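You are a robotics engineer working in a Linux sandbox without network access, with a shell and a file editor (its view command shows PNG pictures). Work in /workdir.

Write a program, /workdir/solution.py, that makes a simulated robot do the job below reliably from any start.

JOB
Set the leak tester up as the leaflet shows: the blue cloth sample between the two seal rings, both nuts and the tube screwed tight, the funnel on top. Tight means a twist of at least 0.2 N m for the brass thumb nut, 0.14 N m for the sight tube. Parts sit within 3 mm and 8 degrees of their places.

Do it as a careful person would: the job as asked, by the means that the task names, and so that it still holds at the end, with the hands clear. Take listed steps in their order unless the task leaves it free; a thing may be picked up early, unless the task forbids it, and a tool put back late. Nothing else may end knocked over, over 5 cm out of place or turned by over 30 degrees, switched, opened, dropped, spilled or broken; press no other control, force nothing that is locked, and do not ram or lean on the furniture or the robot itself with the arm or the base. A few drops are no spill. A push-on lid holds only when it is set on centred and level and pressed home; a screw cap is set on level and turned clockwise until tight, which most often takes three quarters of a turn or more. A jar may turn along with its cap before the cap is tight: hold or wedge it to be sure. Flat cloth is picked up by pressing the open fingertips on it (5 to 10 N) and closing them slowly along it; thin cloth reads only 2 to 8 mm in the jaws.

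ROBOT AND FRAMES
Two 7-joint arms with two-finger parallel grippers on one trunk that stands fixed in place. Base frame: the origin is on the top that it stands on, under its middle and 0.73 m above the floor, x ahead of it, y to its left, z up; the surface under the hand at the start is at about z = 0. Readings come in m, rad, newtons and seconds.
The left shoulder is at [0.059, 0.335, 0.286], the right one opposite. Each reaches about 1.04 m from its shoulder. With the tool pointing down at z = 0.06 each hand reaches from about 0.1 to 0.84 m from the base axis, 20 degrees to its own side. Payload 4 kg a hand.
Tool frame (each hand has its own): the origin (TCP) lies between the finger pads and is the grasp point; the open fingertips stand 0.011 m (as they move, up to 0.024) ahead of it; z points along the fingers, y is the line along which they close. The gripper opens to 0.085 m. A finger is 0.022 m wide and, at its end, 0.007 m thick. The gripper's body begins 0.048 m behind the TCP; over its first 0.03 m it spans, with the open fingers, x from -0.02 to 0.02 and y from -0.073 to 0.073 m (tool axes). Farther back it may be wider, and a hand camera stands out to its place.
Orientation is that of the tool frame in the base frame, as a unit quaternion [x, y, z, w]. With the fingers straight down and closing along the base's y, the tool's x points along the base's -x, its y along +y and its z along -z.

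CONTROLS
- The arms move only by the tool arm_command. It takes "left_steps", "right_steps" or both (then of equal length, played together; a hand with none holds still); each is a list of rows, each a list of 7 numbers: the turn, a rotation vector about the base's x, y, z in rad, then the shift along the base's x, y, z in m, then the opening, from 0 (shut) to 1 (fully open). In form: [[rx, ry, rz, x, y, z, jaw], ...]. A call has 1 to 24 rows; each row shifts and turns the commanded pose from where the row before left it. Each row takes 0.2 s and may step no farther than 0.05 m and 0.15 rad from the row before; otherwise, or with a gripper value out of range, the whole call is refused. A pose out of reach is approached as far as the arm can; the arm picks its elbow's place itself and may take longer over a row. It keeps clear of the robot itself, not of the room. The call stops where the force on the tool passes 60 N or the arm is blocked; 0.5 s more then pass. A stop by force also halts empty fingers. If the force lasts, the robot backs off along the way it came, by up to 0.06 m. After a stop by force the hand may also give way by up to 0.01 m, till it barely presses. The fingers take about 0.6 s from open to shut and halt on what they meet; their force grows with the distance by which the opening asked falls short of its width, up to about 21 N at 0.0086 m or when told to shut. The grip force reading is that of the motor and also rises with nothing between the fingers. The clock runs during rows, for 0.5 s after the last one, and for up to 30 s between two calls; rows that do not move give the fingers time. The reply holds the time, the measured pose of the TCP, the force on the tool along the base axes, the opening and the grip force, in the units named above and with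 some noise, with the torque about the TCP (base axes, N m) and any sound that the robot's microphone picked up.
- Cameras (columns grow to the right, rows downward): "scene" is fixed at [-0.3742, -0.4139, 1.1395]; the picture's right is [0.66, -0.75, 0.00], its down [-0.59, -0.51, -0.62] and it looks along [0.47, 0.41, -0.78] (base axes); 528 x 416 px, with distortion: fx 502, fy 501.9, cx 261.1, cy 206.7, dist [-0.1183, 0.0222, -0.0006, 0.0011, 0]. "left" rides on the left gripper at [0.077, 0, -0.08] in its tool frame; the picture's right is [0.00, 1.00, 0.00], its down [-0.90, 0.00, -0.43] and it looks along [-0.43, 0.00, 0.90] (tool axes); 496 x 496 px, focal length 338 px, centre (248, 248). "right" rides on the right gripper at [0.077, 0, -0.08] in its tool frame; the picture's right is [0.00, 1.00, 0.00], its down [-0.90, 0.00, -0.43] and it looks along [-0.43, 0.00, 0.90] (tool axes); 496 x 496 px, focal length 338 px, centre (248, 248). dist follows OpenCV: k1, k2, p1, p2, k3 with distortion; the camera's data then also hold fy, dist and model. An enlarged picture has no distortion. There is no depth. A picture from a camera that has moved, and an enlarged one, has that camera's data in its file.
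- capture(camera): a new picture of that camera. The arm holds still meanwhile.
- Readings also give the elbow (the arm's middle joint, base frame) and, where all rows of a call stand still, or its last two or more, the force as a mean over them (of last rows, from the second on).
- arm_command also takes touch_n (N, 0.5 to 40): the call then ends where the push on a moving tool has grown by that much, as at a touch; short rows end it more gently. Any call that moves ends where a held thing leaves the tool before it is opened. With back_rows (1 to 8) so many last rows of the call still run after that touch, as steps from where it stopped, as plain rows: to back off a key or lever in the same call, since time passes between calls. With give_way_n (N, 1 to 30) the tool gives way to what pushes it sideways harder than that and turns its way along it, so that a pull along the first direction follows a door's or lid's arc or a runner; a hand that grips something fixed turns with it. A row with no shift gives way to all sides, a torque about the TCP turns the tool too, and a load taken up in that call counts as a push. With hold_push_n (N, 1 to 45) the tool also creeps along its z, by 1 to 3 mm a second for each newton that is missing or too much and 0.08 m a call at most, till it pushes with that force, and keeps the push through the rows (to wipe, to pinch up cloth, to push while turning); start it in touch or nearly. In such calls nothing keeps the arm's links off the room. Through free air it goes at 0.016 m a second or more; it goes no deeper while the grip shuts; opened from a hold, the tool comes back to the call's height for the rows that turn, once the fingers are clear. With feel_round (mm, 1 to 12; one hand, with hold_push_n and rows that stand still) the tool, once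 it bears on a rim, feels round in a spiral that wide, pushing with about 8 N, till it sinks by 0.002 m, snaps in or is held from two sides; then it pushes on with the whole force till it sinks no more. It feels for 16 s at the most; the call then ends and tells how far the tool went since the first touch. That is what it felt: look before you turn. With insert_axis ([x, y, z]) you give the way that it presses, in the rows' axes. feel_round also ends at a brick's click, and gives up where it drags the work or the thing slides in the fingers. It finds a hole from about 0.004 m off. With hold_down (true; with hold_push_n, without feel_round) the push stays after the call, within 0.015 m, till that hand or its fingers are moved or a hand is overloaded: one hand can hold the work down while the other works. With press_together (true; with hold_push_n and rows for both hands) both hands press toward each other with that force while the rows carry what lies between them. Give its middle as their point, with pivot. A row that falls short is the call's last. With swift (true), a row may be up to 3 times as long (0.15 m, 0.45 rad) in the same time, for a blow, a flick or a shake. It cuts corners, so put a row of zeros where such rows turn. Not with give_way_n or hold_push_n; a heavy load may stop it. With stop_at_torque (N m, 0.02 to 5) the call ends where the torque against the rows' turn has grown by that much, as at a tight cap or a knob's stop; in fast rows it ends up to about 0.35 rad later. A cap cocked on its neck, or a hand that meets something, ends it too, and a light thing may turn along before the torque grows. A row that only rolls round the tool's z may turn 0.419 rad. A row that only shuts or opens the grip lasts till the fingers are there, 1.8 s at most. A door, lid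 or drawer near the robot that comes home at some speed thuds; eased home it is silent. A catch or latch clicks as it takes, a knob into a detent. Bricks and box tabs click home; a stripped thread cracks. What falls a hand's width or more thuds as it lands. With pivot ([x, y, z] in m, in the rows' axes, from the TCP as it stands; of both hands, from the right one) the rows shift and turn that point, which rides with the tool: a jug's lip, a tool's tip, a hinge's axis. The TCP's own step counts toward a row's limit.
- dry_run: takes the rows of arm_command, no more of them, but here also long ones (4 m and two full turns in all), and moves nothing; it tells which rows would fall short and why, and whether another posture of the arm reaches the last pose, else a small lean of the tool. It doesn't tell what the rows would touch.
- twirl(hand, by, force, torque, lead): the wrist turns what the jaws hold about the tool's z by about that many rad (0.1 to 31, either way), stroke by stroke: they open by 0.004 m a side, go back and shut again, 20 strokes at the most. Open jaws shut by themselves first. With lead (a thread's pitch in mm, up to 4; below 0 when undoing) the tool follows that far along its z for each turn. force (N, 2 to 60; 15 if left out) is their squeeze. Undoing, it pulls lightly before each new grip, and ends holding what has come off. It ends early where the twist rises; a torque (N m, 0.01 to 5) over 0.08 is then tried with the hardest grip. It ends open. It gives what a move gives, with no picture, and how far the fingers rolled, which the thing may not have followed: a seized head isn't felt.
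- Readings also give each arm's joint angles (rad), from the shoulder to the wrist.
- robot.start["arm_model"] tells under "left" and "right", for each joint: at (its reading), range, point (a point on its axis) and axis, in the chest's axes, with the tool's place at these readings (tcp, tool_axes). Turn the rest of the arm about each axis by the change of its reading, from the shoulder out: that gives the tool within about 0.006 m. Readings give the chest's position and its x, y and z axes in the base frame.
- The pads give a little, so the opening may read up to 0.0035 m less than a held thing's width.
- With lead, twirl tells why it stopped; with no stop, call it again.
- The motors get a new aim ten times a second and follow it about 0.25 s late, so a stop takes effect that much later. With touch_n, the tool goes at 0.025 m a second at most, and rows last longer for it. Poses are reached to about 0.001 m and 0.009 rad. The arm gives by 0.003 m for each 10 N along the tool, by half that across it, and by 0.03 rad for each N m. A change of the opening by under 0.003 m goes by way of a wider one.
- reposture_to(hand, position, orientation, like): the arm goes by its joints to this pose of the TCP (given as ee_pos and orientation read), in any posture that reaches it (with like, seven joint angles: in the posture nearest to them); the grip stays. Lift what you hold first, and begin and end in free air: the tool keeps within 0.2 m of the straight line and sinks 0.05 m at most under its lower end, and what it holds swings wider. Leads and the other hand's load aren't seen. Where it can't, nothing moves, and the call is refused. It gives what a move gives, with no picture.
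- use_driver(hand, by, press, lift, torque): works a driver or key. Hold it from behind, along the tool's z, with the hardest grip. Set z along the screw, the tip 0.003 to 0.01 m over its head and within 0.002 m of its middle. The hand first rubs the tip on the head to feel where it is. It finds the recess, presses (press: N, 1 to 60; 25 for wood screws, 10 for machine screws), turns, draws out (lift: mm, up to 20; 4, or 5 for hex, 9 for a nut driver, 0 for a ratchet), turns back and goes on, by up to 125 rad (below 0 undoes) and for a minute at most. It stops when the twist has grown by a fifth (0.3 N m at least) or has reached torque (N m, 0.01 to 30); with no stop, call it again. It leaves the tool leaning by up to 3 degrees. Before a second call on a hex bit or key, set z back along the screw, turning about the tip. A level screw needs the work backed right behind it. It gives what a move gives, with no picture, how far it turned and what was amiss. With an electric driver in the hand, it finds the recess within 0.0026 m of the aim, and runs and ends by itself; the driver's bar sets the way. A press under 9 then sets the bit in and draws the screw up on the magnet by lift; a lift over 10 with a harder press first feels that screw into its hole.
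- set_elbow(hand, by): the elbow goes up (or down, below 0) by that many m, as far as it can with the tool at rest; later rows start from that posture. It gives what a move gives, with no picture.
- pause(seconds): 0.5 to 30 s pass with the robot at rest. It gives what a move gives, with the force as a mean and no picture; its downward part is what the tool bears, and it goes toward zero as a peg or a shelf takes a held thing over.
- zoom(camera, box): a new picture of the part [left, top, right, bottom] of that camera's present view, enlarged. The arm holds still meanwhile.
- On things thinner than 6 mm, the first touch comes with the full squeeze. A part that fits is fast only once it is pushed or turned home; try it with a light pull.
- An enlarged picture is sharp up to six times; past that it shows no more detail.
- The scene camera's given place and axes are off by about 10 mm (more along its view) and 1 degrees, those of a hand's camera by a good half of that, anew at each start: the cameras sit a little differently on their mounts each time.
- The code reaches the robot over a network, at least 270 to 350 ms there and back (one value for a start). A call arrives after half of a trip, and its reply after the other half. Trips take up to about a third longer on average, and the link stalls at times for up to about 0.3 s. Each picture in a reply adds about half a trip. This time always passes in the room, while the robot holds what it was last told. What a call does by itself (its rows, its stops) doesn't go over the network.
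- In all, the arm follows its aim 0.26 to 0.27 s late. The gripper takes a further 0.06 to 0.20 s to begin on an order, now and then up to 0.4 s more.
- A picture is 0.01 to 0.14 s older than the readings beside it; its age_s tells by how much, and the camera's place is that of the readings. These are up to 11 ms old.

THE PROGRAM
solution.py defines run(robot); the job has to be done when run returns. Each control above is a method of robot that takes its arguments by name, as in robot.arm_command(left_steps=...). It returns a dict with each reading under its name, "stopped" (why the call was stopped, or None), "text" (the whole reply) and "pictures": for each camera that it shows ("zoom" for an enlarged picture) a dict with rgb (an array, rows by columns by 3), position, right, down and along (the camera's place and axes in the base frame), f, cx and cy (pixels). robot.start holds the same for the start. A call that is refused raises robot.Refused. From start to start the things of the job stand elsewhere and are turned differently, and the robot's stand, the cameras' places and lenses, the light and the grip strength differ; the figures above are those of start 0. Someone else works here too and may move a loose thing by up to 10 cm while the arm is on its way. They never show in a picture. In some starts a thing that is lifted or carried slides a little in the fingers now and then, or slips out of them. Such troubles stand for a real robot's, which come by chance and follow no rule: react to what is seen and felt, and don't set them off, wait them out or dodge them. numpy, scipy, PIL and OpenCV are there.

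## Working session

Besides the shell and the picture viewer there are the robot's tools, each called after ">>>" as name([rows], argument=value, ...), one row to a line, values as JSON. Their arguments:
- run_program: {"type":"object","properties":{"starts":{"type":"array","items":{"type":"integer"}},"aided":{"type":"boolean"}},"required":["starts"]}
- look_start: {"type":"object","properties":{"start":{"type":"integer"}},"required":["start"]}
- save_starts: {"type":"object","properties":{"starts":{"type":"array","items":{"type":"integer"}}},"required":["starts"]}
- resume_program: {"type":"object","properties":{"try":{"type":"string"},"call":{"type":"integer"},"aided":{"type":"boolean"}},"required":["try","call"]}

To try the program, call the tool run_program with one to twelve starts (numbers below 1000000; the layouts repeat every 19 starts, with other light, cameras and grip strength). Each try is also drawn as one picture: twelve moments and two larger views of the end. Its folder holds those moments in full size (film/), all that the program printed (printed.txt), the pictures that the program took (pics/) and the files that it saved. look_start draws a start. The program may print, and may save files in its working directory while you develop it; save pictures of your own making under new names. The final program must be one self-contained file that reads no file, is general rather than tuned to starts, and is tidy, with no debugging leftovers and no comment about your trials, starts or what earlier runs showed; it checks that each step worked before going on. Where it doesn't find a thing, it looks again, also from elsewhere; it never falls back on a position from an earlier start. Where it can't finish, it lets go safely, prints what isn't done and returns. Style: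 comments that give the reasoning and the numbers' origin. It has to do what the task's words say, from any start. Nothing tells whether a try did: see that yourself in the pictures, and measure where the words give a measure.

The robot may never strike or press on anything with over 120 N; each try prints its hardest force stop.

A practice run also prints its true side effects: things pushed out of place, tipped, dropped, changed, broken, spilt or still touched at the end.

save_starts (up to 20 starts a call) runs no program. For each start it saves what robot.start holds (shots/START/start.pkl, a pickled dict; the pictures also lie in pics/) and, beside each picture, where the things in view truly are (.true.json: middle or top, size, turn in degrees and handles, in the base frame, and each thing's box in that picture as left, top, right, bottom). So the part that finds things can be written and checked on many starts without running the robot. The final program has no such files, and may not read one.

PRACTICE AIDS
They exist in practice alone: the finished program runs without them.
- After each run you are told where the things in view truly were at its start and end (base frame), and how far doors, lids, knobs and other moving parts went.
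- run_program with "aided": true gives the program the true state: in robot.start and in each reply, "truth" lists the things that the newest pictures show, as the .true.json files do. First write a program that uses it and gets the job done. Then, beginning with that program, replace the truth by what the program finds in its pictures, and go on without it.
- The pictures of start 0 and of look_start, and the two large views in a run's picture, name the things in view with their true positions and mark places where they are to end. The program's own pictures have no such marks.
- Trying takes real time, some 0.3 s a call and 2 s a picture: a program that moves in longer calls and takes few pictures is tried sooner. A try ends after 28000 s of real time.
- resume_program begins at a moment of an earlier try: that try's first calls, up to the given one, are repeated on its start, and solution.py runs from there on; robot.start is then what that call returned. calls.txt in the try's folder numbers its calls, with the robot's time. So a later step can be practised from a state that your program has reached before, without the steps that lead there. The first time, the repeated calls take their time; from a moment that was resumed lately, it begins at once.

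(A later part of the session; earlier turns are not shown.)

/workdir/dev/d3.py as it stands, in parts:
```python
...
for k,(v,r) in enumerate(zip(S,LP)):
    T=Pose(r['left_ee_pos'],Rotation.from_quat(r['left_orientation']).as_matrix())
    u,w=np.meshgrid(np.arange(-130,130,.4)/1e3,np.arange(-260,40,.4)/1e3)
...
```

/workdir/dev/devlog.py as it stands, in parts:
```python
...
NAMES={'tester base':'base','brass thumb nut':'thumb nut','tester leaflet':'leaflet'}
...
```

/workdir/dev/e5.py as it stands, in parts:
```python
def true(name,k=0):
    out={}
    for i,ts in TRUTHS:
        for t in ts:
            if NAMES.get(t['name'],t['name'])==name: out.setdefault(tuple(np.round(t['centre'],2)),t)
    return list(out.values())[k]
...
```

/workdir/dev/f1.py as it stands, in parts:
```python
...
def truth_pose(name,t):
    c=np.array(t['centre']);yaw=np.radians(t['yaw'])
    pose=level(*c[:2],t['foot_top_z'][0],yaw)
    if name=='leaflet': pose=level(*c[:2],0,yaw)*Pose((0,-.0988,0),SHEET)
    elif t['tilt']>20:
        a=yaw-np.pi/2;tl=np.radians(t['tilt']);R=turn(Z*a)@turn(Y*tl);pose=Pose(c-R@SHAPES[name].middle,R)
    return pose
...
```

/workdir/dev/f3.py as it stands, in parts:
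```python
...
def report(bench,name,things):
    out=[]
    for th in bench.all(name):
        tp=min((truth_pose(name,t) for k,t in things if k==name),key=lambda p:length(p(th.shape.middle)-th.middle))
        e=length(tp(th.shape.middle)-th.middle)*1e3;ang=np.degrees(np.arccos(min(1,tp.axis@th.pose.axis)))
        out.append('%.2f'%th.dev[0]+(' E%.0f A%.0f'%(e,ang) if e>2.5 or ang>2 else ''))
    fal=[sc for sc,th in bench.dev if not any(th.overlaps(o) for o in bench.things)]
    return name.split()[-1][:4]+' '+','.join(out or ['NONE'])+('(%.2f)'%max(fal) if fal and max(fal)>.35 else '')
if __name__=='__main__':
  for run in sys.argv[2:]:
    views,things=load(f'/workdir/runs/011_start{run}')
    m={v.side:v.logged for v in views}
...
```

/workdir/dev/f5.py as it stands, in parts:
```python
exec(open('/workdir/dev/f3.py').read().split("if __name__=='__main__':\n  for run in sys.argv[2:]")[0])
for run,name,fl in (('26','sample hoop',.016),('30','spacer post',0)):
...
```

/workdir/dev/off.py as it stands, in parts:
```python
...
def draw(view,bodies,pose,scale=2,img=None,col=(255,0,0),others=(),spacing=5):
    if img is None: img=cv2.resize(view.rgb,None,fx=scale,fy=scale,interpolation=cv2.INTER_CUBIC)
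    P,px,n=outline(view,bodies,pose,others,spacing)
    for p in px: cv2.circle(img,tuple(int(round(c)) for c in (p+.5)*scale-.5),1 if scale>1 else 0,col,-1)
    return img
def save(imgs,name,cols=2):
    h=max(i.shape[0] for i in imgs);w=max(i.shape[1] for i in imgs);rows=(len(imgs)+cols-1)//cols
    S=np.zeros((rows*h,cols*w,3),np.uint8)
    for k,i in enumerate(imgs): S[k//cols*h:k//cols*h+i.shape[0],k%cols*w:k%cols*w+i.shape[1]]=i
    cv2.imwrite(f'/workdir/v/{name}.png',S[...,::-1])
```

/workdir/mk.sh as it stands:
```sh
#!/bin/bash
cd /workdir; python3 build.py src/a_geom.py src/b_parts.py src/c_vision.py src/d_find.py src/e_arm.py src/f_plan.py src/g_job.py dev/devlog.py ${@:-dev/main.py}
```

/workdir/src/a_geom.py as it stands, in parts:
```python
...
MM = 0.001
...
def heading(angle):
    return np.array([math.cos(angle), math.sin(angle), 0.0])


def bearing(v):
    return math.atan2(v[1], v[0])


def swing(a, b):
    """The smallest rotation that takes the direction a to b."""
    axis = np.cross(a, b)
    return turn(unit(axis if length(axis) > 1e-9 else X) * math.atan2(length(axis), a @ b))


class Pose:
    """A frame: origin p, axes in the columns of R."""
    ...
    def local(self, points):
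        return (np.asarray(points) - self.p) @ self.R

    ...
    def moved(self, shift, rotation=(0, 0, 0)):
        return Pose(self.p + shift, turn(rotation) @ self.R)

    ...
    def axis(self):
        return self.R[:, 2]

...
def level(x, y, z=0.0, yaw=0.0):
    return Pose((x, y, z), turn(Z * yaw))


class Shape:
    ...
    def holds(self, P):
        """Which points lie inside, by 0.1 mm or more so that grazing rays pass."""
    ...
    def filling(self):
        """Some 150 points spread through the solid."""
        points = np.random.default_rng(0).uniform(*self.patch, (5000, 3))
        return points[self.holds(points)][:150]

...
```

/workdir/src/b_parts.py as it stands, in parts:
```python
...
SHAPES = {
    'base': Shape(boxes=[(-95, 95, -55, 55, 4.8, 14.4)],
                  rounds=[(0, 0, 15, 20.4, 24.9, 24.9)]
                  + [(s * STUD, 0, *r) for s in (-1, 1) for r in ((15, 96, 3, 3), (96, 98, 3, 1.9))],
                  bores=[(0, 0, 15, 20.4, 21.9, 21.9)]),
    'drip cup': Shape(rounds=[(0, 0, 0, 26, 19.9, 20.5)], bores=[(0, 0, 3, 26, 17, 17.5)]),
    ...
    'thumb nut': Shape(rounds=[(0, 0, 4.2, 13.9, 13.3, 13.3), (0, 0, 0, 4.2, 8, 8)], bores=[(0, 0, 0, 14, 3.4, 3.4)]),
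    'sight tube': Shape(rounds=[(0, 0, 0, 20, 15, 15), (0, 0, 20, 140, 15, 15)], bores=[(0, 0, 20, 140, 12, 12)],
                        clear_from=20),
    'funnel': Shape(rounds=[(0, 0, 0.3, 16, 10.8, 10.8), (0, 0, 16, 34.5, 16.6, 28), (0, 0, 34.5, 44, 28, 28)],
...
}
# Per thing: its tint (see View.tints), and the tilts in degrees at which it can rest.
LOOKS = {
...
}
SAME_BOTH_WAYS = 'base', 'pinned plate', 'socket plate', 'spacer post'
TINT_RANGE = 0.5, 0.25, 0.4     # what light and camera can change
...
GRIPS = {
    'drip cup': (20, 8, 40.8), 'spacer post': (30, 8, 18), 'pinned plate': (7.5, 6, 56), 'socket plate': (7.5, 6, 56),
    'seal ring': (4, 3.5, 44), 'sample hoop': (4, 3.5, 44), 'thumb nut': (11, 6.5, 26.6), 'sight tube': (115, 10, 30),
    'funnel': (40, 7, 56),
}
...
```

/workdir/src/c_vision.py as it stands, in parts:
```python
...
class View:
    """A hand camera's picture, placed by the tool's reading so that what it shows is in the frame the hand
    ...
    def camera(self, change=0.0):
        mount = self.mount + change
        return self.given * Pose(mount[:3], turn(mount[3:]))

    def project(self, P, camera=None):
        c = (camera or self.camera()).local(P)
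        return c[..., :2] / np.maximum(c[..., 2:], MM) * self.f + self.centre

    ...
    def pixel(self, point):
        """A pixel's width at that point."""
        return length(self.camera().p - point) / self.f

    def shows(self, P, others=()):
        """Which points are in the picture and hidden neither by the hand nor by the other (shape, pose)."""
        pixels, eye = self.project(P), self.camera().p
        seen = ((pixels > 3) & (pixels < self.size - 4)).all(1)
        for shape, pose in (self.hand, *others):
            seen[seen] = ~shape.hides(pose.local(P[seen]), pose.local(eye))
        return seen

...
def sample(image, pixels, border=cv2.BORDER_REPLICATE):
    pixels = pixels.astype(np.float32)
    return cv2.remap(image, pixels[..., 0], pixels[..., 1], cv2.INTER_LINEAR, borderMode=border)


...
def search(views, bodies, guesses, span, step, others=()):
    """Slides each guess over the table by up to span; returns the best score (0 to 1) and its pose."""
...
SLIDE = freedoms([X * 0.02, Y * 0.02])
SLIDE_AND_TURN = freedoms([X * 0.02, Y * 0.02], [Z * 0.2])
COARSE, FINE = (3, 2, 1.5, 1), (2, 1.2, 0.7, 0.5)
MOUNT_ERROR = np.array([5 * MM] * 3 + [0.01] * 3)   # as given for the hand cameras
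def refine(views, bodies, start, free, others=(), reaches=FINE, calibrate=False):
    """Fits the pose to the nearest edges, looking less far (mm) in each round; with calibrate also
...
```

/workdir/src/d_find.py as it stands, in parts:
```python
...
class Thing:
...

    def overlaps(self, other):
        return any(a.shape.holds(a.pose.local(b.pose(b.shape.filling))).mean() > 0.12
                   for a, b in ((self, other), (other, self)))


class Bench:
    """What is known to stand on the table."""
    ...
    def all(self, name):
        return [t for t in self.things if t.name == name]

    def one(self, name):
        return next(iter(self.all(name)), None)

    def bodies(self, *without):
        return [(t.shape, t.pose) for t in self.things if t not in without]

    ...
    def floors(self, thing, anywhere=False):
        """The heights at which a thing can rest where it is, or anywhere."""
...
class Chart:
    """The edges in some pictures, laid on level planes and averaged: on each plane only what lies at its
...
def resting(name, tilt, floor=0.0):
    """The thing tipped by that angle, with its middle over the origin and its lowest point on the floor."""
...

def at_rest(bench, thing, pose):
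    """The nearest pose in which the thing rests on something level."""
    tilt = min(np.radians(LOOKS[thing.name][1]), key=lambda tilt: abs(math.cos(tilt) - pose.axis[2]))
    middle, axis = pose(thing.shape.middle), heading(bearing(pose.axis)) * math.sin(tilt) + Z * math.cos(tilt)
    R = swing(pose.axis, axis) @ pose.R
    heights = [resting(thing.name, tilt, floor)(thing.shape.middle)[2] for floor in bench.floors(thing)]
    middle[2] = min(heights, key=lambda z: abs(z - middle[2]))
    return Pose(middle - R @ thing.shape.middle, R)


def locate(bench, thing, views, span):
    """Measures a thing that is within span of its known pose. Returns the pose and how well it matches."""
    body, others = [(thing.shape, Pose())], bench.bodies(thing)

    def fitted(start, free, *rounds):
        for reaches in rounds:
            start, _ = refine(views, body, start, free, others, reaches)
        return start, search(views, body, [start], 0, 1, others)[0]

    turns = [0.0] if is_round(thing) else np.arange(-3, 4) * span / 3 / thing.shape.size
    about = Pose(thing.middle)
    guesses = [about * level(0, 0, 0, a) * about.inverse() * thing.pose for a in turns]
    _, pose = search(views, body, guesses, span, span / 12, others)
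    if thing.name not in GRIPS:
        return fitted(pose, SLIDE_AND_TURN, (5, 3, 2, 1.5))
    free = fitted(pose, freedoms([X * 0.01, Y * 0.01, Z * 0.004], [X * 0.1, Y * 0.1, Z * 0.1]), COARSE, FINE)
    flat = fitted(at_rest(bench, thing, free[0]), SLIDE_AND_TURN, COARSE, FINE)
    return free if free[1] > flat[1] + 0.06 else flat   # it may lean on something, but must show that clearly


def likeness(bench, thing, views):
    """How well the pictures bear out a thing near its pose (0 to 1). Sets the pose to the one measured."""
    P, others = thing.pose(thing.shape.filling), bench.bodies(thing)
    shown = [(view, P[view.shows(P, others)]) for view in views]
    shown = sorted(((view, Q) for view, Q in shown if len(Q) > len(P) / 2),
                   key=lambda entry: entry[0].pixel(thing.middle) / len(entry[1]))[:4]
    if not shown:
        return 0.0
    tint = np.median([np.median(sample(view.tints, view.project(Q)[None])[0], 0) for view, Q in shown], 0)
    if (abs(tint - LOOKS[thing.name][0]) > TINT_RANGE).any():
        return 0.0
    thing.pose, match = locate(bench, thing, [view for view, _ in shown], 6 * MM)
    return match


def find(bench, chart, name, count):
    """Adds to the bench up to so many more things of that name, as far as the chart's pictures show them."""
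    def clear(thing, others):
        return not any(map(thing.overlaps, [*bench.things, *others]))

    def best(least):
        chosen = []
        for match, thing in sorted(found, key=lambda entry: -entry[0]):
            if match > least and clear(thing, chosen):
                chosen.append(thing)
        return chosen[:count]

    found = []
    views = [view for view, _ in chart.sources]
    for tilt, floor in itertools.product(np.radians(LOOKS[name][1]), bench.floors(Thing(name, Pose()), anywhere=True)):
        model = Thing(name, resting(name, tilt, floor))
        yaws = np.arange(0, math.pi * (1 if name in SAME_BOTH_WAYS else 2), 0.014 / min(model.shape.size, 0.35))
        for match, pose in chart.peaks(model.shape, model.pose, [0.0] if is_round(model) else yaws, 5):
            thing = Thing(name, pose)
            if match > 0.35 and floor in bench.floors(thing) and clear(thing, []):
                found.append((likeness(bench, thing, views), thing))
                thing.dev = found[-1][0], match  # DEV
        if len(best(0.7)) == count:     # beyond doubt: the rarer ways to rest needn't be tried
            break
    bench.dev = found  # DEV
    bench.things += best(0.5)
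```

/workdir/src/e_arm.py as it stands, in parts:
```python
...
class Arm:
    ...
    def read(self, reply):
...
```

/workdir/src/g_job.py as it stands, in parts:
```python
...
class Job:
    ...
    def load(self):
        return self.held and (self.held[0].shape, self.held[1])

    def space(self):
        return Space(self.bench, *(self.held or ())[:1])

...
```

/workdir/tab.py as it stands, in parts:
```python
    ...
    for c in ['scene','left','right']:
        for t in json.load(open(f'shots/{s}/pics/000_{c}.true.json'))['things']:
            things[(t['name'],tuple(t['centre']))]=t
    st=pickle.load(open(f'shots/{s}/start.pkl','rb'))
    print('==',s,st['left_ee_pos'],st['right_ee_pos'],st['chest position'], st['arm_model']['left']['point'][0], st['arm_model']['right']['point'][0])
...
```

```bash
cd /workdir && python3 - <<'E'
s=open('src/d_find.py').read()
a=s.index("def at_rest(");b=s.index("def locate(")
s=s[:a]+'''def at_rest(bench, thing, pose):
    """The nearest pose in which the thing rests on something level."""
    tilt = min(np.radians(LOOKS[thing.name].tilts), key=lambda tilt: abs(math.cos(tilt) - pose.axis[2]))
    R = swing(pose.axis, heading(bearing(pose.axis)) * math.sin(tilt) + Z * math.cos(tilt)) @ pose.R
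    x, y, _ = pose(thing.shape.middle) - R @ thing.shape.middle
    poses = [Pose((x, y, resting(thing.name, tilt, floor).p[2]), R) for floor in bench.floors(thing)]
    return min(poses, key=lambda p: abs(p.p[2] - pose.p[2]) + Thing(thing.name, p).overlaps(bench.others(thing)))


'''+s[b:]
s=s.replace('''    def overlaps(self, other):
        return any(a.shape.holds(a.pose.local(b.pose(b.shape.filling))).mean() > 0.12
                   for a, b in ((self, other), (other, self)))''','''    def overlaps(self, others):
        return any(a.shape.holds(a.pose.local(b.pose(b.shape.filling))).mean() > 0.12
                   for other in others for a, b in ((self, other), (other, self)))''')
s=s.replace('''    def bodies(self, *without):
        return [(t.shape, t.pose) for t in self.things if t not in without]''','''    def others(self, *without):
        return [t for t in self.things if t not in without]

    def bodies(self, *without):
        return [(t.shape, t.pose) for t in self.others(*without)]''')
s=s.replace('''    def clear(thing, others):
        return not any(map(thing.overlaps, [*bench.things, *others]))

''','').replace("and clear(thing, chosen)","and not thing.overlaps(bench.things + chosen)").replace("and clear(thing, [])","and not thing.overlaps(bench.things)")
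s=s.replace("LOOKS[name][1]","LOOKS[name].tilts").replace("LOOKS[thing.name][0]","LOOKS[thing.name].tint")
s=s.replace('''"""How well the pictures bear out a thing near its pose (0 to 1). Sets the pose to the one measured."""''','''"""How well the pictures bear out a thing near its pose (1: as usual). Sets the pose to the one measured."""''')
s=s.replace('''    return match


def find(''','''    return match / LOOKS[thing.name].match * (1 if len(shown) > 1 else 0.85)


def find(''')
s=s.replace("found.append((likeness(bench, thing, views), thing))","found.append((likeness(bench, thing, views) * (0.9 if tilt else 1), thing))")
s=s.replace("best(0.7)","best(0.9)").replace("best(0.5)","best(0.73)")
open('src/d_find.py','w').write(s)
s=open('src/b_parts.py').read()
a=s.index("# Per thing: its tint");b=s.index("SAME_BOTH")
s=s[:a]+'''

class Look(typing.NamedTuple):
    tint: tuple         # see View.tints
    match: float        # how well its outline matches a picture of it as a rule; less for steel and glass
    tilts: tuple = (0,)     # in degrees: the ways in which it can rest


LOOKS = {
    'leaflet': Look((-0.8, 0.67, -0.6), 0.65),
    'base': Look((-0.7, 0, 0), 0.65),
    'parts board': Look((-0.5, 0.25, -0.3), 0.65),
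    'pinned plate': Look((0.3, 0.03, -0.08), 0.72),
    'socket plate': Look((-0.4, 0, 0), 0.72),
    'funnel': Look((-0.75, 0.7, -0.9), 0.65, (0, 63, 180)),
    'sample hoop': Look((-0.7, -0.1, 0.7), 0.8),
    'seal ring': Look((-1.15, 0.07, -0.07), 0.86),
    'thumb nut': Look((-0.3, 0.23, -0.9), 0.7, (0, 90, 180)),
    'sight tube': Look((-0.3, -0.08, 0), 0.6, (0, 90)),
    'drip cup': Look((-0.1, 0, -0.05), 0.78, (0, 90, 180)),
    'spacer post': Look((0, -0.07, 0), 0.6, (0, 90)),
}
'''+s[b:]
open('src/b_parts.py','w').write(s)
E
sed -i 's/if not any(th.overlaps(o) for o in bench.things)/if not th.overlaps(bench.things)/; s/max(fal)>.35/max(fal)>.55/' dev/f3.py
cat > dev/k1.py <<'E'
exec(open('/workdir/dev/f3.py').read().split("if __name__=='__main__':\n  for run in sys.argv[2:]")[0])
def calib(views,base,others,mode):
    body,pose=[(base.shape,Pose())],base.pose
    if mode==0:
        for reaches in ((10, 6, 4, 2.5), FINE, (1, 0.7, 0.5)):
            pose, fit = refine(views, body, pose, SLIDE_AND_TURN, others, reaches, calibrate=True)
    else:
        pose,fit=calibrate(views,base,others)
    return pose,fit
def calibrate(views,base,others):
    body,pose=[(base.shape,Pose())],base.pose
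    corners=base.shape.corners[1::2]
    rows,errors=[],[]
    for view in views:
        match,seen=search([view],body,[pose*level(0,0,0,a) for a in(-.03,0,.03)],.018,1.5*MM,others)
        if match>.3:
            at=seen(Z*.015)
            px=view.project(at);mm=view.pixel(at)/MM
            def err(x): return (view.project(pose(Z*.015)+np.r_[x[:2]*.02,0],view.camera(x[2:]*MOUNT_ERROR))-px)*mm
            e=err(np.zeros(8));rows.append(np.column_stack([(err(d*.01)-e)*100 for d in np.eye(8)]));errors.append(-e)
    J,e=np.vstack(rows)/2,np.concatenate(errors)/2
    x=np.linalg.solve(J.T@J+np.eye(8),J.T@e)
    views[0].mount+=x[2:]*MOUNT_ERROR;pose=pose.moved(np.r_[x[:2]*.02,0])
    for reaches in ((5,3.5,2.5,2), FINE, (1, 0.7, 0.5)):
        pose, fit = refine(views, body, pose, SLIDE_AND_TURN, others, reaches, calibrate=True)
    return pose,fit
for run in sys.argv[1:]:
    views,things=load(f'/workdir/runs/011_start{run}')
    tb=[truth_pose(n,t) for n,t in things if n=='base'][0]
    vs=[v for v in views if v.tag in('start','survey')]
    bench=Bench([(0,0),(.06,.33),(.06,-.33)]);out=[]
    for name in ('leaflet','base'):
        chart=Chart(vs if name=='base' else vs[:2],bench.bodies())
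        find(bench,chart,name,1);out.append(report(bench,name,things))
    base=bench.one('base')
    print(run,*out)
    for side in('left','right'):
        vv=[v for v in views if v.side==side and v.tag!='survey2'];o=[]
        for mode in(0,1):
            vv[0].mount[:]=0
            pose,fit=calib(vv,base,bench.bodies(base),mode)
            o+=[(vv[0].mount*1e3).round(1),((pose.p-tb.p)*1e3)[:2].round(1),round(fit,2)]
        print('  ',*o,flush=True)
E
export OMP_NUM_THREADS=1 OPENBLAS_NUM_THREADS=1; (python3 dev/k1.py 20 22 23 24 25 26 > v/o1 & python3 dev/k1.py 27 29 30 32 34 36 >v/o2; wait) 2>&1; cat v/o1 v/o2
```

```text
Traceback (most recent call last):
  File "/workdir/dev/k1.py", line 41, in <module>
    pose,fit=calib(vv,base,bench.bodies(base),mode)
             ~~~~~^^^^^^^^^^^^^^^^^^^^^^^^^^^^^^^^^
  File "/workdir/dev/k1.py", line 3, in calib
    body,pose=[(base.shape,Pose())],base.pose
                ^^^^^^^^^^
AttributeError: 'NoneType' object has no attribute 'shape'
Traceback (most recent call last):
  File "/workdir/dev/k1.py", line 41, in <module>
    pose,fit=calib(vv,base,bench.bodies(base),mode)
             ~~~~~^^^^^^^^^^^^^^^^^^^^^^^^^^^^^^^^^
  File "/workdir/dev/k1.py", line 3, in calib
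    body,pose=[(base.shape,Pose())],base.pose
                ^^^^^^^^^^
AttributeError: 'NoneType' object has no attribute 'shape'
20 leaf NONE base 0.87
   [ -3.4   0.3  -1.7  -5.2 -13.2  -1.6] [-0.4  0.6] 0.8 [ -3.4   0.3  -1.7  -5.2 -13.2  -1.6] [-0.4  0.6] 0.8
   [  1.7   2.  -14.3   0.6   7.3  -2.7] [-0.3  0.5] 0.85 [  1.7   2.  -14.3   0.6   7.3  -2.7] [-0.3  0.5] 0.85
22 leaf 0.94 E6 A1 base 0.91
   [-0.9  2.8 -1.9 -0.5 10.4  0.4] [ 0.5 -0.2] 0.86 [-0.9  2.8 -1.9 -0.5 10.4  0.4] [ 0.5 -0.2] 0.86
   [-3.4 -2.4 -1.9 -5.9 11.4  0.7] [ 0.7 -0.2] 0.87 [-3.4 -2.4 -1.9 -5.9 11.4  0.7] [ 0.7 -0.2] 0.87
23 leaf 1.08 base 0.74
   [-4.   0.5  4.8 -0.6 -3.4  6.5] [0.5 0.3] 0.81 [-4.   0.5  4.8 -0.6 -3.4  6.5] [0.5 0.3] 0.81
   [ 0.1 -0.2 -1.9  8.  -1.6 -6.6] [0.5 0.3] 0.88 [ 0.1 -0.2 -1.9  8.  -1.6 -6.6] [0.5 0.3] 0.87
24 leaf 1.23 base 1.06 E4 A0
   [-3.3 -0.7  1.1 -3.8  3.6 -3.6] [0.2 0.2] 0.87 [-3.3 -0.7  1.1 -3.8  3.6 -3.6] [0.2 0.2] 0.87
   [ 1.4  3.2  1.  10.1  8.1 -0.8] [0.3 0.4] 0.88 [ 1.4  3.2  1.  10.1  8.1 -0.8] [0.3 0.4] 0.88
25 leaf 1.04 E5 A0 base 0.96 E7 A0
   [-2.6  1.4 -0.3 -1.  -7.1  2.4] [-0.5 -0.3] 0.9 [-2.6  1.4 -0.3 -1.  -7.1  2.4] [-0.5 -0.3] 0.9
   [ 1.3 -0.   6.6 -0.   7.5  9.9] [-0.3 -0.2] 0.88 [ 1.3 -0.   6.6 -0.   7.5  9.9] [-0.3 -0.2] 0.88
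26 leaf 0.91 E12 A0 base NONE(0.65)
27 leaf 1.12 E5 A0 base 0.98 E13 A0
   [ 2.2 -5.8  5.8 -3.6 -6.8  3.5] [-2.   0.5] 0.55 [-0.5 -3.3  5.8  7.7 -1.6  4.8] [ 0.  -0.3] 0.84
   [ 1.1 -4.2 -7.5 -1.2 14.8  8.5] [-4.5  0.7] 0.49 [ 3.9 -6.4 -8.3 -0.6 16.9  5.6] [-0.1 -0.1] 0.88
29 leaf 0.97 E8 A1 base 1.07
   [ 1.8  0.6 -1.2  4.6 -0.5  5.7] [0.2 0.2] 0.87 [ 1.8  0.6 -1.2  4.6 -0.5  5.7] [0.2 0.2] 0.87
   [-0.1  4.8 -1.9 -7.  -4.6  4.1] [0.2 0.2] 0.87 [-0.   4.7 -1.9 -7.  -4.6  4.1] [0.2 0.2] 0.87
30 leaf 0.79 E5 A0 base 0.96 E7 A0
   [  3.3   1.4  -4.3 -11.1   3.4   1.1] [-0.4  0.5] 0.81 [  3.3   1.4  -4.3 -11.1   3.4   1.1] [-0.4  0.5] 0.81
   [-3.1  2.9  9.1 -7.  -1.7  7.9] [-0.6  0.2] 0.87 [-3.1  2.9  9.1 -7.  -1.7  7.9] [-0.6  0.2] 0.87
32 leaf 1.16 E8 A0 base 0.78 E8 A0
   [ -2.2   2.7 -10.1  -7.5  -3.8  -2.8] [0.  0.2] 0.86 [ -2.2   2.7 -10.1  -7.5  -3.8  -2.8] [0.  0.2] 0.86
   [-2.   1.1 12.1 -4.2  1.8  2.1] [0.2 0.5] 0.87 [-2.   1.1 12.1 -4.2  1.8  2.1] [0.2 0.5] 0.87
34 leaf NONE base NONE(0.68)
```

```bash
cd /workdir && python3 - <<'E'
s=open('src/d_find.py').read()
s=s.replace('''    thing.pose, match = locate(bench, thing, [view for view, _ in shown], 6 * MM)
    return match / LOOKS[thing.name].match * (1 if len(shown) > 1 else 0.85)
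''','''    if thing.name in GRIPS:
        thing.pose, match = locate(bench, thing, [view for view, _ in shown], 6 * MM)
        match *= 1 if len(shown) > 1 else 0.85
    else:   # large things are plain in one picture, and are sought before the cameras agree
        thing.pose, match = max((locate(bench, thing, [view], 0.015) for view, _ in shown[:2]), key=lambda way: way[1])
    return match / LOOKS[thing.name].match
''')
s+='''

def calibrate(bench, views):
    """Finds how one hand's camera sits on its mount from its pictures of the base; returns how well they fit.

    First the base is sought in each picture alone, since the errors are larger than its edges are apart.
    """
    base = bench.one('base')
    body, others, centre = [(base.shape, Pose())], bench.bodies(base), base.pose(Z * 0.015)
    slopes, errors = [np.eye(8)], [np.zeros(8)]
    for view in views:
        match, seen = search([view], body, [base.pose * level(0, 0, 0, a) for a in (-0.03, 0, 0.03)], 0.02, 1.5 * MM, others)
        if match > 0.3:     # unknown: the base's x and y, and the mount; each picture tells to about 2 mm
            pixels = np.array([view.project(centre + x[:2] @ SLIDE[:, :3], view.camera(x[2:] * MOUNT_ERROR))
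                               for x in np.eye(9, 8)]) * view.pixel(centre) / (2 * MM)
            slopes.append((pixels[:8] - pixels[8]).T)
            errors.append(view.project(seen(Z * 0.015)) * view.pixel(centre) / (2 * MM) - pixels[8])
    x = np.linalg.lstsq(np.vstack(slopes), np.concatenate(errors))[0]
    views[0].mount += x[2:] * MOUNT_ERROR
    pose = base.pose.moved(x[:2] @ SLIDE[:, :3])
    for reaches in ((5, 3.5, 2.5, 2), FINE, FINE[1:]):
        pose, fit = refine(views, body, pose, SLIDE_AND_TURN, others, reaches, calibrate=True)
    base.pose = pose
    return fit
'''
s=s.replace("np.concatenate(errors))[0]","np.concatenate(errors), rcond=None)[0]")
open('src/d_find.py','w').write(s)
s=open('src/b_parts.py').read()
s=s.replace("'leaflet': Look((-0.8, 0.67, -0.6), 0.65)","'leaflet': Look((-0.8, 0.67, -0.6), 0.75)").replace("'base': Look((-0.7, 0, 0), 0.65)","'base': Look((-0.7, 0, 0), 0.75)")
open('src/b_parts.py','w').write(s)
E
cat > dev/k1.py <<'E'
exec(open('/workdir/dev/f3.py').read().split("if __name__=='__main__':\n  for run in sys.argv[2:]")[0])
for run in sys.argv[1:]:
    views,things=load(f'/workdir/runs/011_start{run}')
    tb=[truth_pose(n,t) for n,t in things if n=='base'][0]
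    vs=[v for v in views if v.tag in('start','survey')]
    bench=Bench([(0,0),(.06,.33),(.06,-.33)]);out=[];T0=time.time()
    for name,n in (('leaflet',2),('leaflet',3),('base',9)):
        if bench.one(name): continue
        chart=Chart(vs[:n],bench.bodies())
        find(bench,chart,name,1);out.append(report(bench,name,things))
    for side in('left','right'):
        vv=[v for v in views if v.side==side and v.tag!='survey2']
        fit=calibrate(bench,vv)
        out+=[((bench.one('base').pose.p-tb.p)*1e3)[:2].round(1),round(fit,2)]
    print(run,*out);out=[]
    chart=Chart([v for v in views if v.tag!='calib'],[(t.shape,t.pose) for t in bench.things if t.name in('leaflet','column')])
    for name in list(LOOKS)[2:]:
        find(bench,chart,name,2 if name in('seal ring','thumb nut','spacer post') else 1)
        out.append(report(bench,name,things))
    print('  ',*out,'%.0fs'%(time.time()-T0),flush=True)
E
export OMP_NUM_THREADS=1 OPENBLAS_NUM_THREADS=1; (python3 dev/k1.py 20 22 23 24 25 26 > v/o1 & python3 dev/k1.py 27 29 30 32 34 36 >v/o2; wait) 2>&1; cat v/o1 v/o2
```

```text
20 leaf NONE leaf NONE base 0.99 E9 A0 [-0.4  0.6] 0.8 [-0.3  0.5] 0.85
   boar 1.05 plat 0.98 plat 1.02 funn 1.33 hoop 1.17 ring 0.99,0.93 nut 1.12,1.11 tube 1.23 cup 1.06 post 1.03,0.98 25s
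22 leaf 1.11 base 1.14 [ 0.5 -0.2] 0.86 [ 0.7 -0.2] 0.87
   boar 1.03 plat 1.04 plat 1.05 funn 1.33 hoop 1.16 ring 1.00,1.00 nut 1.09,1.04 tube 1.24 cup 1.03 post 1.05,1.02 24s
23 leaf 1.22 E6 A0 base 1.03 E3 A0 [0.5 0.3] 0.81 [0.5 0.3] 0.87
   boar 1.11 plat 1.02 plat 1.06 funn 0.93 E1 A124 hoop 1.20 ring 1.06,1.04 nut 1.09,1.08 tube 1.26 cup 1.09 post 1.07,1.06 28s
24 leaf 1.18 E3 A1 base 1.14 E5 A0 [0.2 0.2] 0.87 [0.3 0.4] 0.88
   boar 1.15 plat 1.04 plat 1.03 funn 1.32 hoop 1.19 ring 1.04,1.00 nut 1.14,1.12 tube 0.93(0.55) cup 1.10 post 1.07,1.07 30s
25 leaf 1.15 E6 A1 base 1.08 E7 A0 [-0.5 -0.3] 0.9 [-0.3 -0.2] 0.88
   boar 1.11 plat 1.06 plat 1.06 funn 1.30 hoop 1.18 ring 1.03,0.99 nut 1.02,1.02 tube 0.97 cup 0.97 post 1.13,1.07 28s
26 leaf 0.93 E12 A0 base 1.12 E13 A0 [-0.4  0. ] 0.86 [-0.2  0. ] 0.87
   boar 1.09 plat 1.06 plat 1.12 funn 1.30 hoop 1.15 ring 1.05,0.92 nut 1.14,1.13 tube 0.81 cup 1.00 post 1.09,1.05 27s
27 leaf 1.16 E13 A1 base 1.04 E8 A0 [ 0.  -0.3] 0.84 [-0.1 -0.1] 0.88
   boar 0.99 plat 1.04 plat 1.00 funn 1.30 hoop 1.14 ring 0.99,0.91 nut 1.14,1.08 tube 1.18 cup 1.01 post 1.05,0.92 23s
29 leaf 1.21 base 1.15 [0.2 0.2] 0.87 [0.2 0.2] 0.87
   boar 1.11 plat 1.04 plat 1.05 funn 1.28 E3 A0 hoop 1.19 ring 1.05,1.00 nut 1.14,1.13 tube 0.85 cup 1.07 post 1.15,1.12 30s
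30 leaf 0.86 E7 A0 base 0.96 E8 A0 [-0.4  0.5] 0.81 [-0.6  0.2] 0.87
   boar 1.02 plat 0.99 plat 0.94 funn 1.31 hoop 1.15 ring 0.96,0.95 nut 1.09,1.05 tube 1.18 cup 0.97 post 0.99,0.80 23s
32 leaf 1.21 E9 A0 base 0.90 E4 A0 [0.  0.2] 0.86 [0.2 0.5] 0.87
   boar 1.10 plat 0.94 plat 1.00 funn 0.88 E1 A13 hoop 1.19 ring 1.03,0.94 nut 1.08,1.03 tube 1.20 cup 0.97 post 1.03,0.90 35s
34 leaf NONE leaf NONE base 1.10 E6 A0 [-0.1  0.4] 0.84 [-0.   0.4] 0.88
   boar 1.08 plat 1.05 plat 1.00 funn 0.82 E1 A42 hoop 1.18 ring 1.03,0.99 nut 1.12,1.09 tube 1.01 E8 A0 cup 1.01 post 1.14,1.03 34s
36 leaf 1.16 E4 A0 base 1.12 E7 A0 [ 0.5 -0.8] 0.89 [ 0.3 -0.5] 0.87
   boar 1.11 plat 1.09 plat 1.11 funn 1.28 hoop 1.18 ring 1.04,1.03 nut 1.16,1.13 tube 1.28 cup 1.05 post 1.19,1.09 24s
```

```bash
cd /workdir && cat > dev/k2.py <<'E'
exec(open('/workdir/dev/f3.py').read().split("if __name__=='__main__':\n  for run in sys.argv[2:]")[0])
ims=[]
for run in ('20','34'):
    views,things=load(f'/workdir/runs/011_start{run}')
    bench=Bench([(0,0),(.06,.33),(.06,-.33)]);vs=views[:2]
    chart=Chart(vs,bench.bodies());name='leaflet'
    find(bench,chart,name,1)
    tp=[truth_pose(n,t) for n,t in things if n==name][0]
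    for s,th in bench.dev:
        print(th.dev,th.pose.p-tp.p,th.pose.yaw-tp.yaw)
        for v in vs:
            P=th.pose(th.shape.filling);P=P[v.shows(P,bench.bodies())]
            if len(P)>5: print('  ',v.i,len(P),np.median(sample(v.tints,v.project(P)[None])[0],0))
    ims+=[draw(v,[(SHAPES[name],Pose())],bench.dev[0][1].pose if bench.dev else tp,1) for v in vs]
save(ims,'a',4)
E
python3 dev/k2.py
```

```text
(0.0, 0.5669444444444445) [-0.01  0.01  0.  ] 0.007611019615309411
   0 150 [-1.    0.7  -0.68]
   1 150 [-0.99  0.1  -0.09]
(0.0, 0.4033333333333334) [ 0.11 -0.01  0.  ] 3.130796326794896
   0 150 [-0.25  0.03 -0.11]
(0.0, 0.3756666666666667) [-0.   -0.04  0.  ] 0.007611019615309411
   0 150 [-1.03  0.   -0.08]
   1 150 [-1.02  0.04 -0.08]
(0.0, 0.3555) [-0.01  0.06  0.  ] 0.007611019615309411
   0 150 [-0.92  0.02 -0.09]
(0.0, 0.5452777777777778) [ 0.   -0.01  0.  ] -0.01493568786474686
   0 150 [-0.93  0.68 -0.6 ]
   1 150 [-1.05  0.07 -0.07]
(0.0, 0.3877777777777778) [0.09 0.   0.  ] 3.1082496193148397
   0 150 [-0.19  0.04 -0.07]
```

View /workdir/v/a.png

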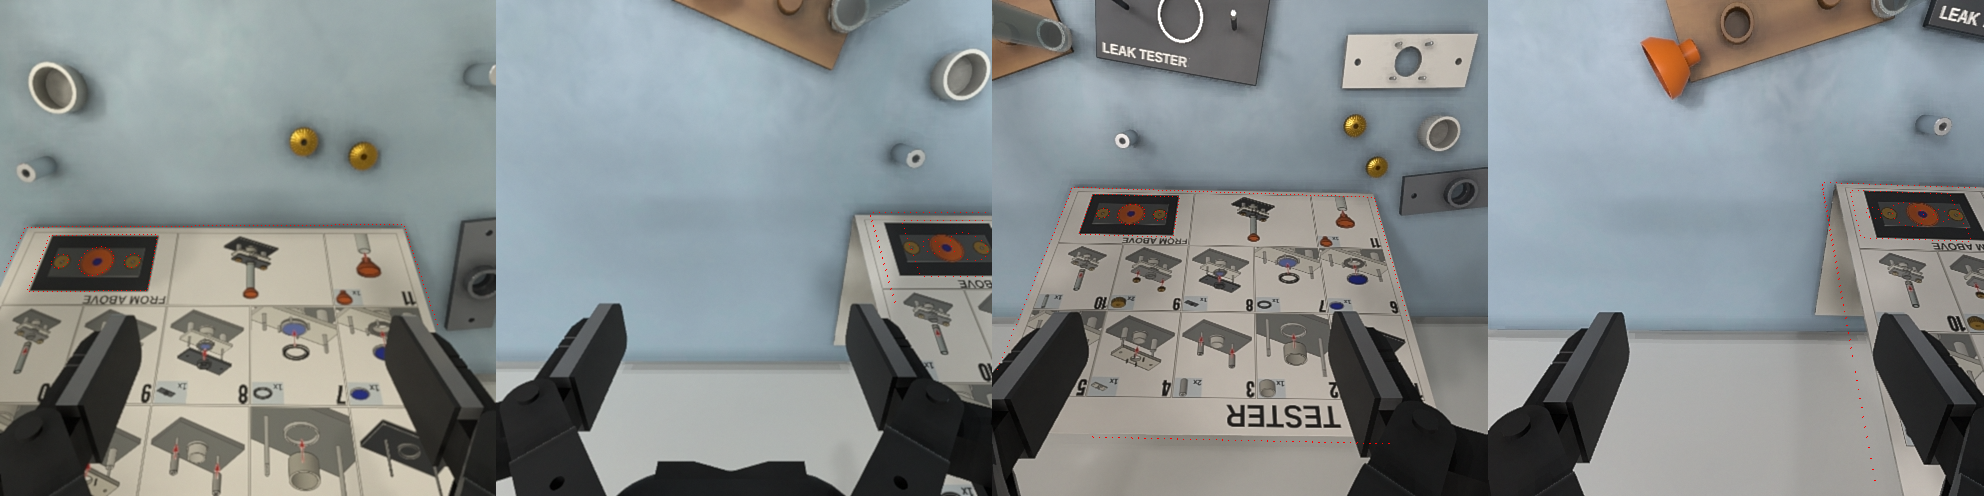

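```bash
cd /workdir && python3 - <<'E'
s=open('src/d_find.py').read()
s=s.replace('''    if not shown:
        return 0.0
    tint = np.median([np.median(sample(view.tints, view.project(Q)[None])[0], 0) for view, Q in shown], 0)
    if (abs(tint - LOOKS[thing.name].tint) > TINT_RANGE).any():
        return 0.0
''','''    tints = [np.median(sample(view.tints, view.project(Q)[None])[0], 0) for view, Q in shown]
    if sum((abs(tint - LOOKS[thing.name].tint) < TINT_RANGE).all() for tint in tints) < max(len(shown) / 2, 1):
        return 0.0
''')
open('src/d_find.py','w').write(s)
E
cat > dev/k3.py <<'E'
exec(open('/workdir/dev/f3.py').read().split("if __name__=='__main__':\n  for run in sys.argv[2:]")[0])
for s in range(19):
    st=pickle.load(open(f'shots/{s}/start.pkl','rb'));vs=[]
    for side in('left','right'):
        vs.append(View(st['pictures'][side],Pose(st[side+'_ee_pos'],Rotation.from_quat(st[side+'_orientation']).as_matrix()),.085,np.zeros(6)))
    things=[(NAMES.get(t['name'],t['name']),t) for c in('scene','left','right') for t in json.load(open(f'shots/{s}/pics/000_{c}.true.json'))['things']]
    bench=Bench([(0,0),(.06,.33),(.06,-.33)]);find(bench,Chart(vs,bench.bodies()),'leaflet',1);print(s,report(bench,'leaflet',things),end='; ')
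ims=[]
for run,name in (('34','sight tube'),):
    views,things=load(f'/workdir/runs/011_start{run}')
    m={v.side:v.logged for v in views}
    for v in views: v.mount=m[v.side]
    vs=[v for v in views if v.tag!='calib']
    bench=Bench([(0,0),(.06,.33),(.06,-.33)])
    bench.things+=[Thing(n,truth_pose(n,t)) for n,t in things if n=='leaflet']
    chart=Chart(vs,bench.bodies())
    bench.things+=[Thing(n,truth_pose(n,t)) for n,t in things if n not in('leaflet',name)]
    find(bench,chart,name,1);th=bench.one(name)
    print([(t.dev,t.pose.p*1e3) for s,t in bench.dev if s>.5],[t for n,t in things if n==name],bench.floors(th))
    for v in vs:
        if v.shows(th.pose(th.shape.filling)).mean()>.8:
            im=draw(v,[(th.shape,Pose())],th.pose,3,spacing=4)
            c=(v.project(th.middle)*3).astype(int).clip(240,496*3-240);ims.append(im[c[1]-240:c[1]+240,c[0]-240:c[0]+240])
save(ims[:4],'a',4)
E
python3 dev/k3.py
```

```text
0 leaf 1.16; 1 leaf 1.18 E12 A0; 2 leaf 1.23 E14 A0; 3 leaf 1.06 E7 A0; 4 leaf 1.18 E3 A1; 5 leaf 1.08; 6 leaf 1.15; 7 leaf 0.85 E8 A0; 8 leaf 1.23 E11 A0; 9 leaf 1.20; 10 leaf 1.10 E5 A0; 11 leaf 1.20; 12 leaf 1.21 E4 A0; 13 leaf 1.17; 14 leaf 1.06 E3 A0; 15 leaf 1.17 E9 A0; 16 leaf 1.15 E4 A1; 17 leaf 0.84 E6 A0; 18 leaf 1.21 E12 A1; [((np.float64(1.0026592307193507), 0.6118181818181818), array([286.18,   2.14,   0.  ]))] [{'name': 'sight tube', 'centre': [0.286, 0.002, 0.078], 'size': [0.03, 0.03, 0.14], 'yaw': -75.0, 'tilt': 0, 'foot_top_z': [0.008, 0.148]}] [0.0, np.float64(0.008), np.float64(0.012), np.float64(0.016)]
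```

View /workdir/v/a.png

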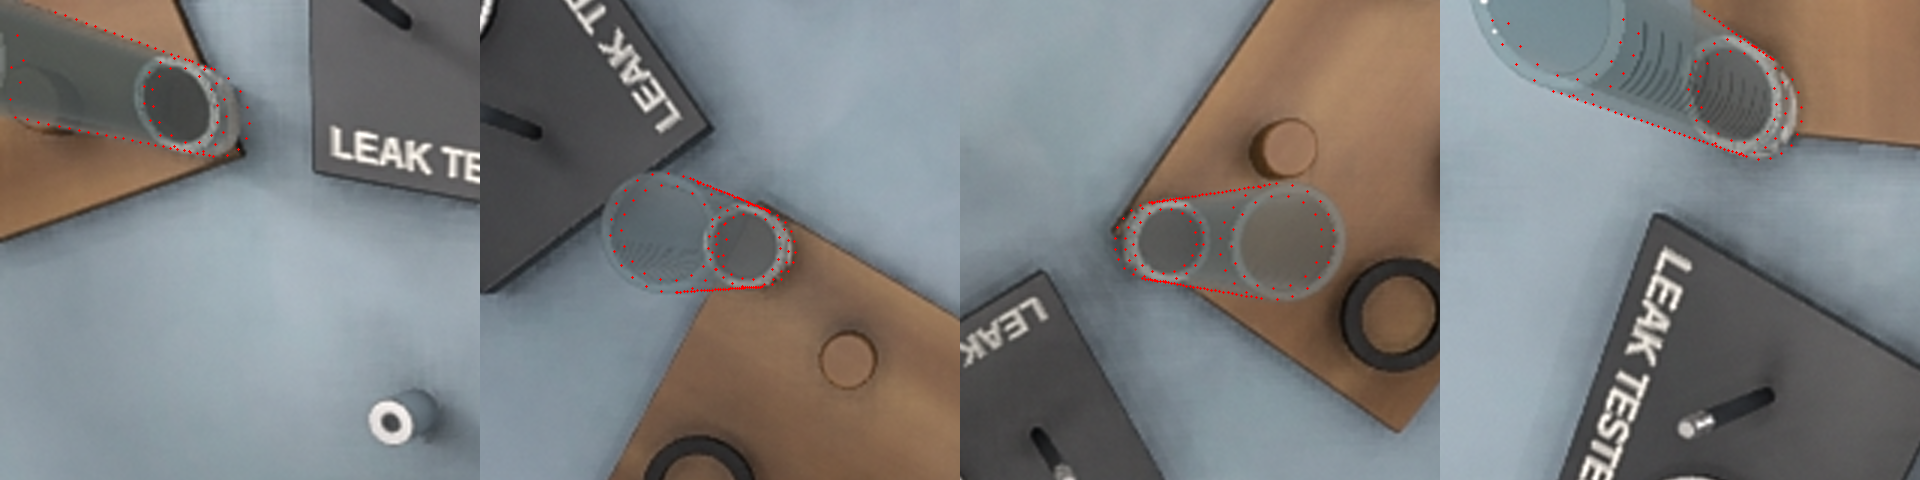

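```bash
cd /workdir && python3 - <<'E'
s=open('src/d_find.py').read()
s=s.replace('''    def overlaps(self, others):
        return any(a.shape.holds(a.pose.local(b.pose(b.shape.filling))).mean() > 0.12
                   for other in others for a, b in ((self, other), (other, self)))''','''    def overlap(self, others):
        """The largest share by which it and one of the others fill the same space."""
        return max(a.shape.holds(a.pose.local(b.pose(b.shape.filling))).mean()
                   for other in others for a, b in ((self, other), (other, self)))''')
s=s.replace("Thing(thing.name, p).overlaps(bench.others(thing))","0.4 * Thing(thing.name, p).overlap(bench.others(thing))")
s=s.replace("not thing.overlaps(bench.things + chosen)","thing.overlap(bench.things + chosen) < 0.12").replace("not thing.overlaps(bench.things)","thing.overlap(bench.things) < 0.12")
open('src/d_find.py','w').write(s)
s=open('src/b_parts.py').read()
s=s.replace('''(0, 0, 20, 140, 15, 15)], bores=[(0, 0, 20, 140, 12, 12)],
                        clear_from=20),''','''(0, 0, 20, 140, 15, 15)], clear_from=20,
                        bores=[(0, 0, 0, 20, 12, 12), (0, 0, 20, 140, 12, 12)]),''')
open('src/b_parts.py','w').write(s)
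s=open('src/a_geom.py').read()
s=s.replace("Some 150 points","Some 300 points").replace("[:150]","[:300]")
open('src/a_geom.py','w').write(s)
E
sed -i 's/if not th.overlaps(bench.things)/if th.overlap(bench.things)<.12/' dev/f3.py
export OMP_NUM_THREADS=1 OPENBLAS_NUM_THREADS=1; (python3 dev/k1.py 20 22 23 24 25 26 > v/o1 & python3 dev/k1.py 27 29 30 32 34 36 >v/o2; wait) 2>&1; cat v/o1 v/o2 | cut -c1-190; python3 - <<'E'
import pickle
st=pickle.load(open('/workdir/shots/0/start.pkl','rb'))
import numpy as np
np.set_printoptions(suppress=True,precision=3)
print(st['arm_model']['left'])
E
```

```text
20 leaf 1.15 E9 A0 base 0.99 E9 A0 [-0.4  0.6] 0.8 [-0.3  0.5] 0.85
   boar 1.05 plat 0.98 plat 1.02 funn 1.33 hoop 1.17 ring 0.99,0.93 nut 1.12,1.11 tube 1.16 cup 1.06 post 1.02,0.98 20s
22 leaf 1.11 base 1.14 [ 0.5 -0.2] 0.86 [ 0.7 -0.2] 0.87
   boar 1.03 plat 1.04 plat 1.05 funn 1.33 hoop 1.16 ring 1.00,1.00 nut 1.09,1.04 tube 1.19 cup 1.03 post 1.05,1.02 18s
23 leaf 1.22 E6 A0 base 1.03 E3 A0 [0.5 0.3] 0.81 [0.5 0.3] 0.87
   boar 1.11 plat 1.02 plat 1.06 funn 0.93 E1 A124 hoop 1.20 ring 1.06,1.04 nut 1.09,1.08 tube 1.25 cup 1.09 post 1.07,1.06 23s
24 leaf 1.18 E3 A1 base 1.08 E3 A0 [0.2 0.2] 0.87 [0.3 0.4] 0.88
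   boar 1.15 plat 1.04 plat 1.03 funn 1.32 hoop 1.19 ring 1.04,1.00 nut 1.14,1.12 tube 0.94(0.55) cup 1.10 post 1.07,1.07 38s
25 leaf 1.15 E6 A1 base 1.08 E7 A0 [-0.5 -0.3] 0.9 [-0.3 -0.2] 0.88
   boar 1.11 plat 1.06 plat 1.08 funn 1.30 hoop 1.18 ring 1.03,0.99 nut 1.02,1.02 tube 0.97 cup 0.97 post 1.13,1.07 25s
26 leaf 0.93 E12 A0 base 1.12 E13 A0 [-0.4  0. ] 0.86 [-0.2  0. ] 0.87
   boar 1.09 plat 1.06 plat 1.12 funn 1.30 hoop 1.15 ring 1.05,0.92 nut 1.14,1.13 tube 0.82(0.57) cup 1.00 post 1.09,1.05 39s
27 leaf 1.16 E13 A1 base 1.04 E8 A0 [ 0.  -0.3] 0.84 [-0.1 -0.1] 0.88
   boar 0.99 plat 1.03 plat 1.00 funn 1.30 hoop 1.14 ring 0.99,0.91 nut 1.14,1.08 tube 1.13 cup 1.01 post 1.05,0.92 18s
29 leaf 1.21 base 1.15 [0.2 0.2] 0.87 [0.2 0.2] 0.87
   boar 1.11 plat 1.04 plat 1.05 funn 1.28 E3 A0 hoop 1.19 ring 1.05,1.00 nut 1.14,1.13 tube 0.86 cup 1.07 post 1.15,1.12 25s
30 leaf 0.86 E7 A0 base 0.96 E8 A0 [-0.4  0.5] 0.81 [-0.6  0.2] 0.87
   boar 1.02 plat 0.98 plat 0.95 funn 1.31 hoop 1.15 ring 0.97,0.95 nut 1.09,1.05 tube 1.17 cup 0.97 post 0.99,0.80 21s
32 leaf 1.21 E9 A0 base 0.90 E4 A0 [0.  0.2] 0.86 [0.2 0.5] 0.87
   boar 1.10 plat 0.94 plat 1.00 funn 0.88 E1 A13 hoop 1.19 ring 1.03,0.94 nut 1.08,1.03 tube 1.15 cup 0.97 post 1.03,0.90 42s
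34 leaf 1.21 E5 A0 base 1.10 E6 A0 [-0.1  0.4] 0.84 [-0.   0.4] 0.88
   boar 1.08 plat 1.05 plat 1.00 funn 0.82 E1 A42 hoop 1.18 ring 1.03,0.99 nut 1.12,1.09 tube 1.12 cup 1.01 post 1.14,1.03 29s
36 leaf 1.16 E4 A0 base 1.12 E7 A0 [ 0.5 -0.8] 0.89 [ 0.3 -0.5] 0.87
   boar 1.11 plat 1.09 plat 1.11 funn 1.28 hoop 1.18 ring 1.04,1.03 nut 1.16,1.13 tube 1.28 cup 1.04 post 1.19,1.09 36s
{'at': [-0.14521, 0.34715, -0.84387, 1.42227, 0.25779, 1.48597, 2.45131], 'range': [[-3.05433, 3.05433], [-2.19911, 2.19911], [-3.05433, 3.05433], [0.03491, 2.53073], [-3.05433, 3.05433], [-2.04204, 2.04204], [-3.05433, 3.05433]], 'point': [[0.06, 0.33, -0.1283], [0.0592, 0.3353, 0.0], [0.1291, 0.352, 0.1979], [0.1962, 0.3575, 0.3973], [0.3525, 0.2204, 0.3813], [0.4338, 0.1531, 0.3723], [0.4337, 0.1529, 0.2049]], 'axis': [[0.0, 0.0, -1.0], [-0.1447, 0.9895, 0.0], [0.3367, 0.0492, 0.9403], [0.599, 0.7593, -0.2543], [0.7683, -0.6345, -0.0845], [0.6367, 0.7711, -0.0002], [0.0001, -0.0003, -1.0]], 'slides': [False, False, False, False, False, False, False], 'tcp': [0.4337, 0.1529, 0.0628], 'tool_axes': [[-1.0, -0.0001, -0.0001], [-0.0001, 1.0, -0.0003], [0.0001, -0.0003, -1.0]]}
```

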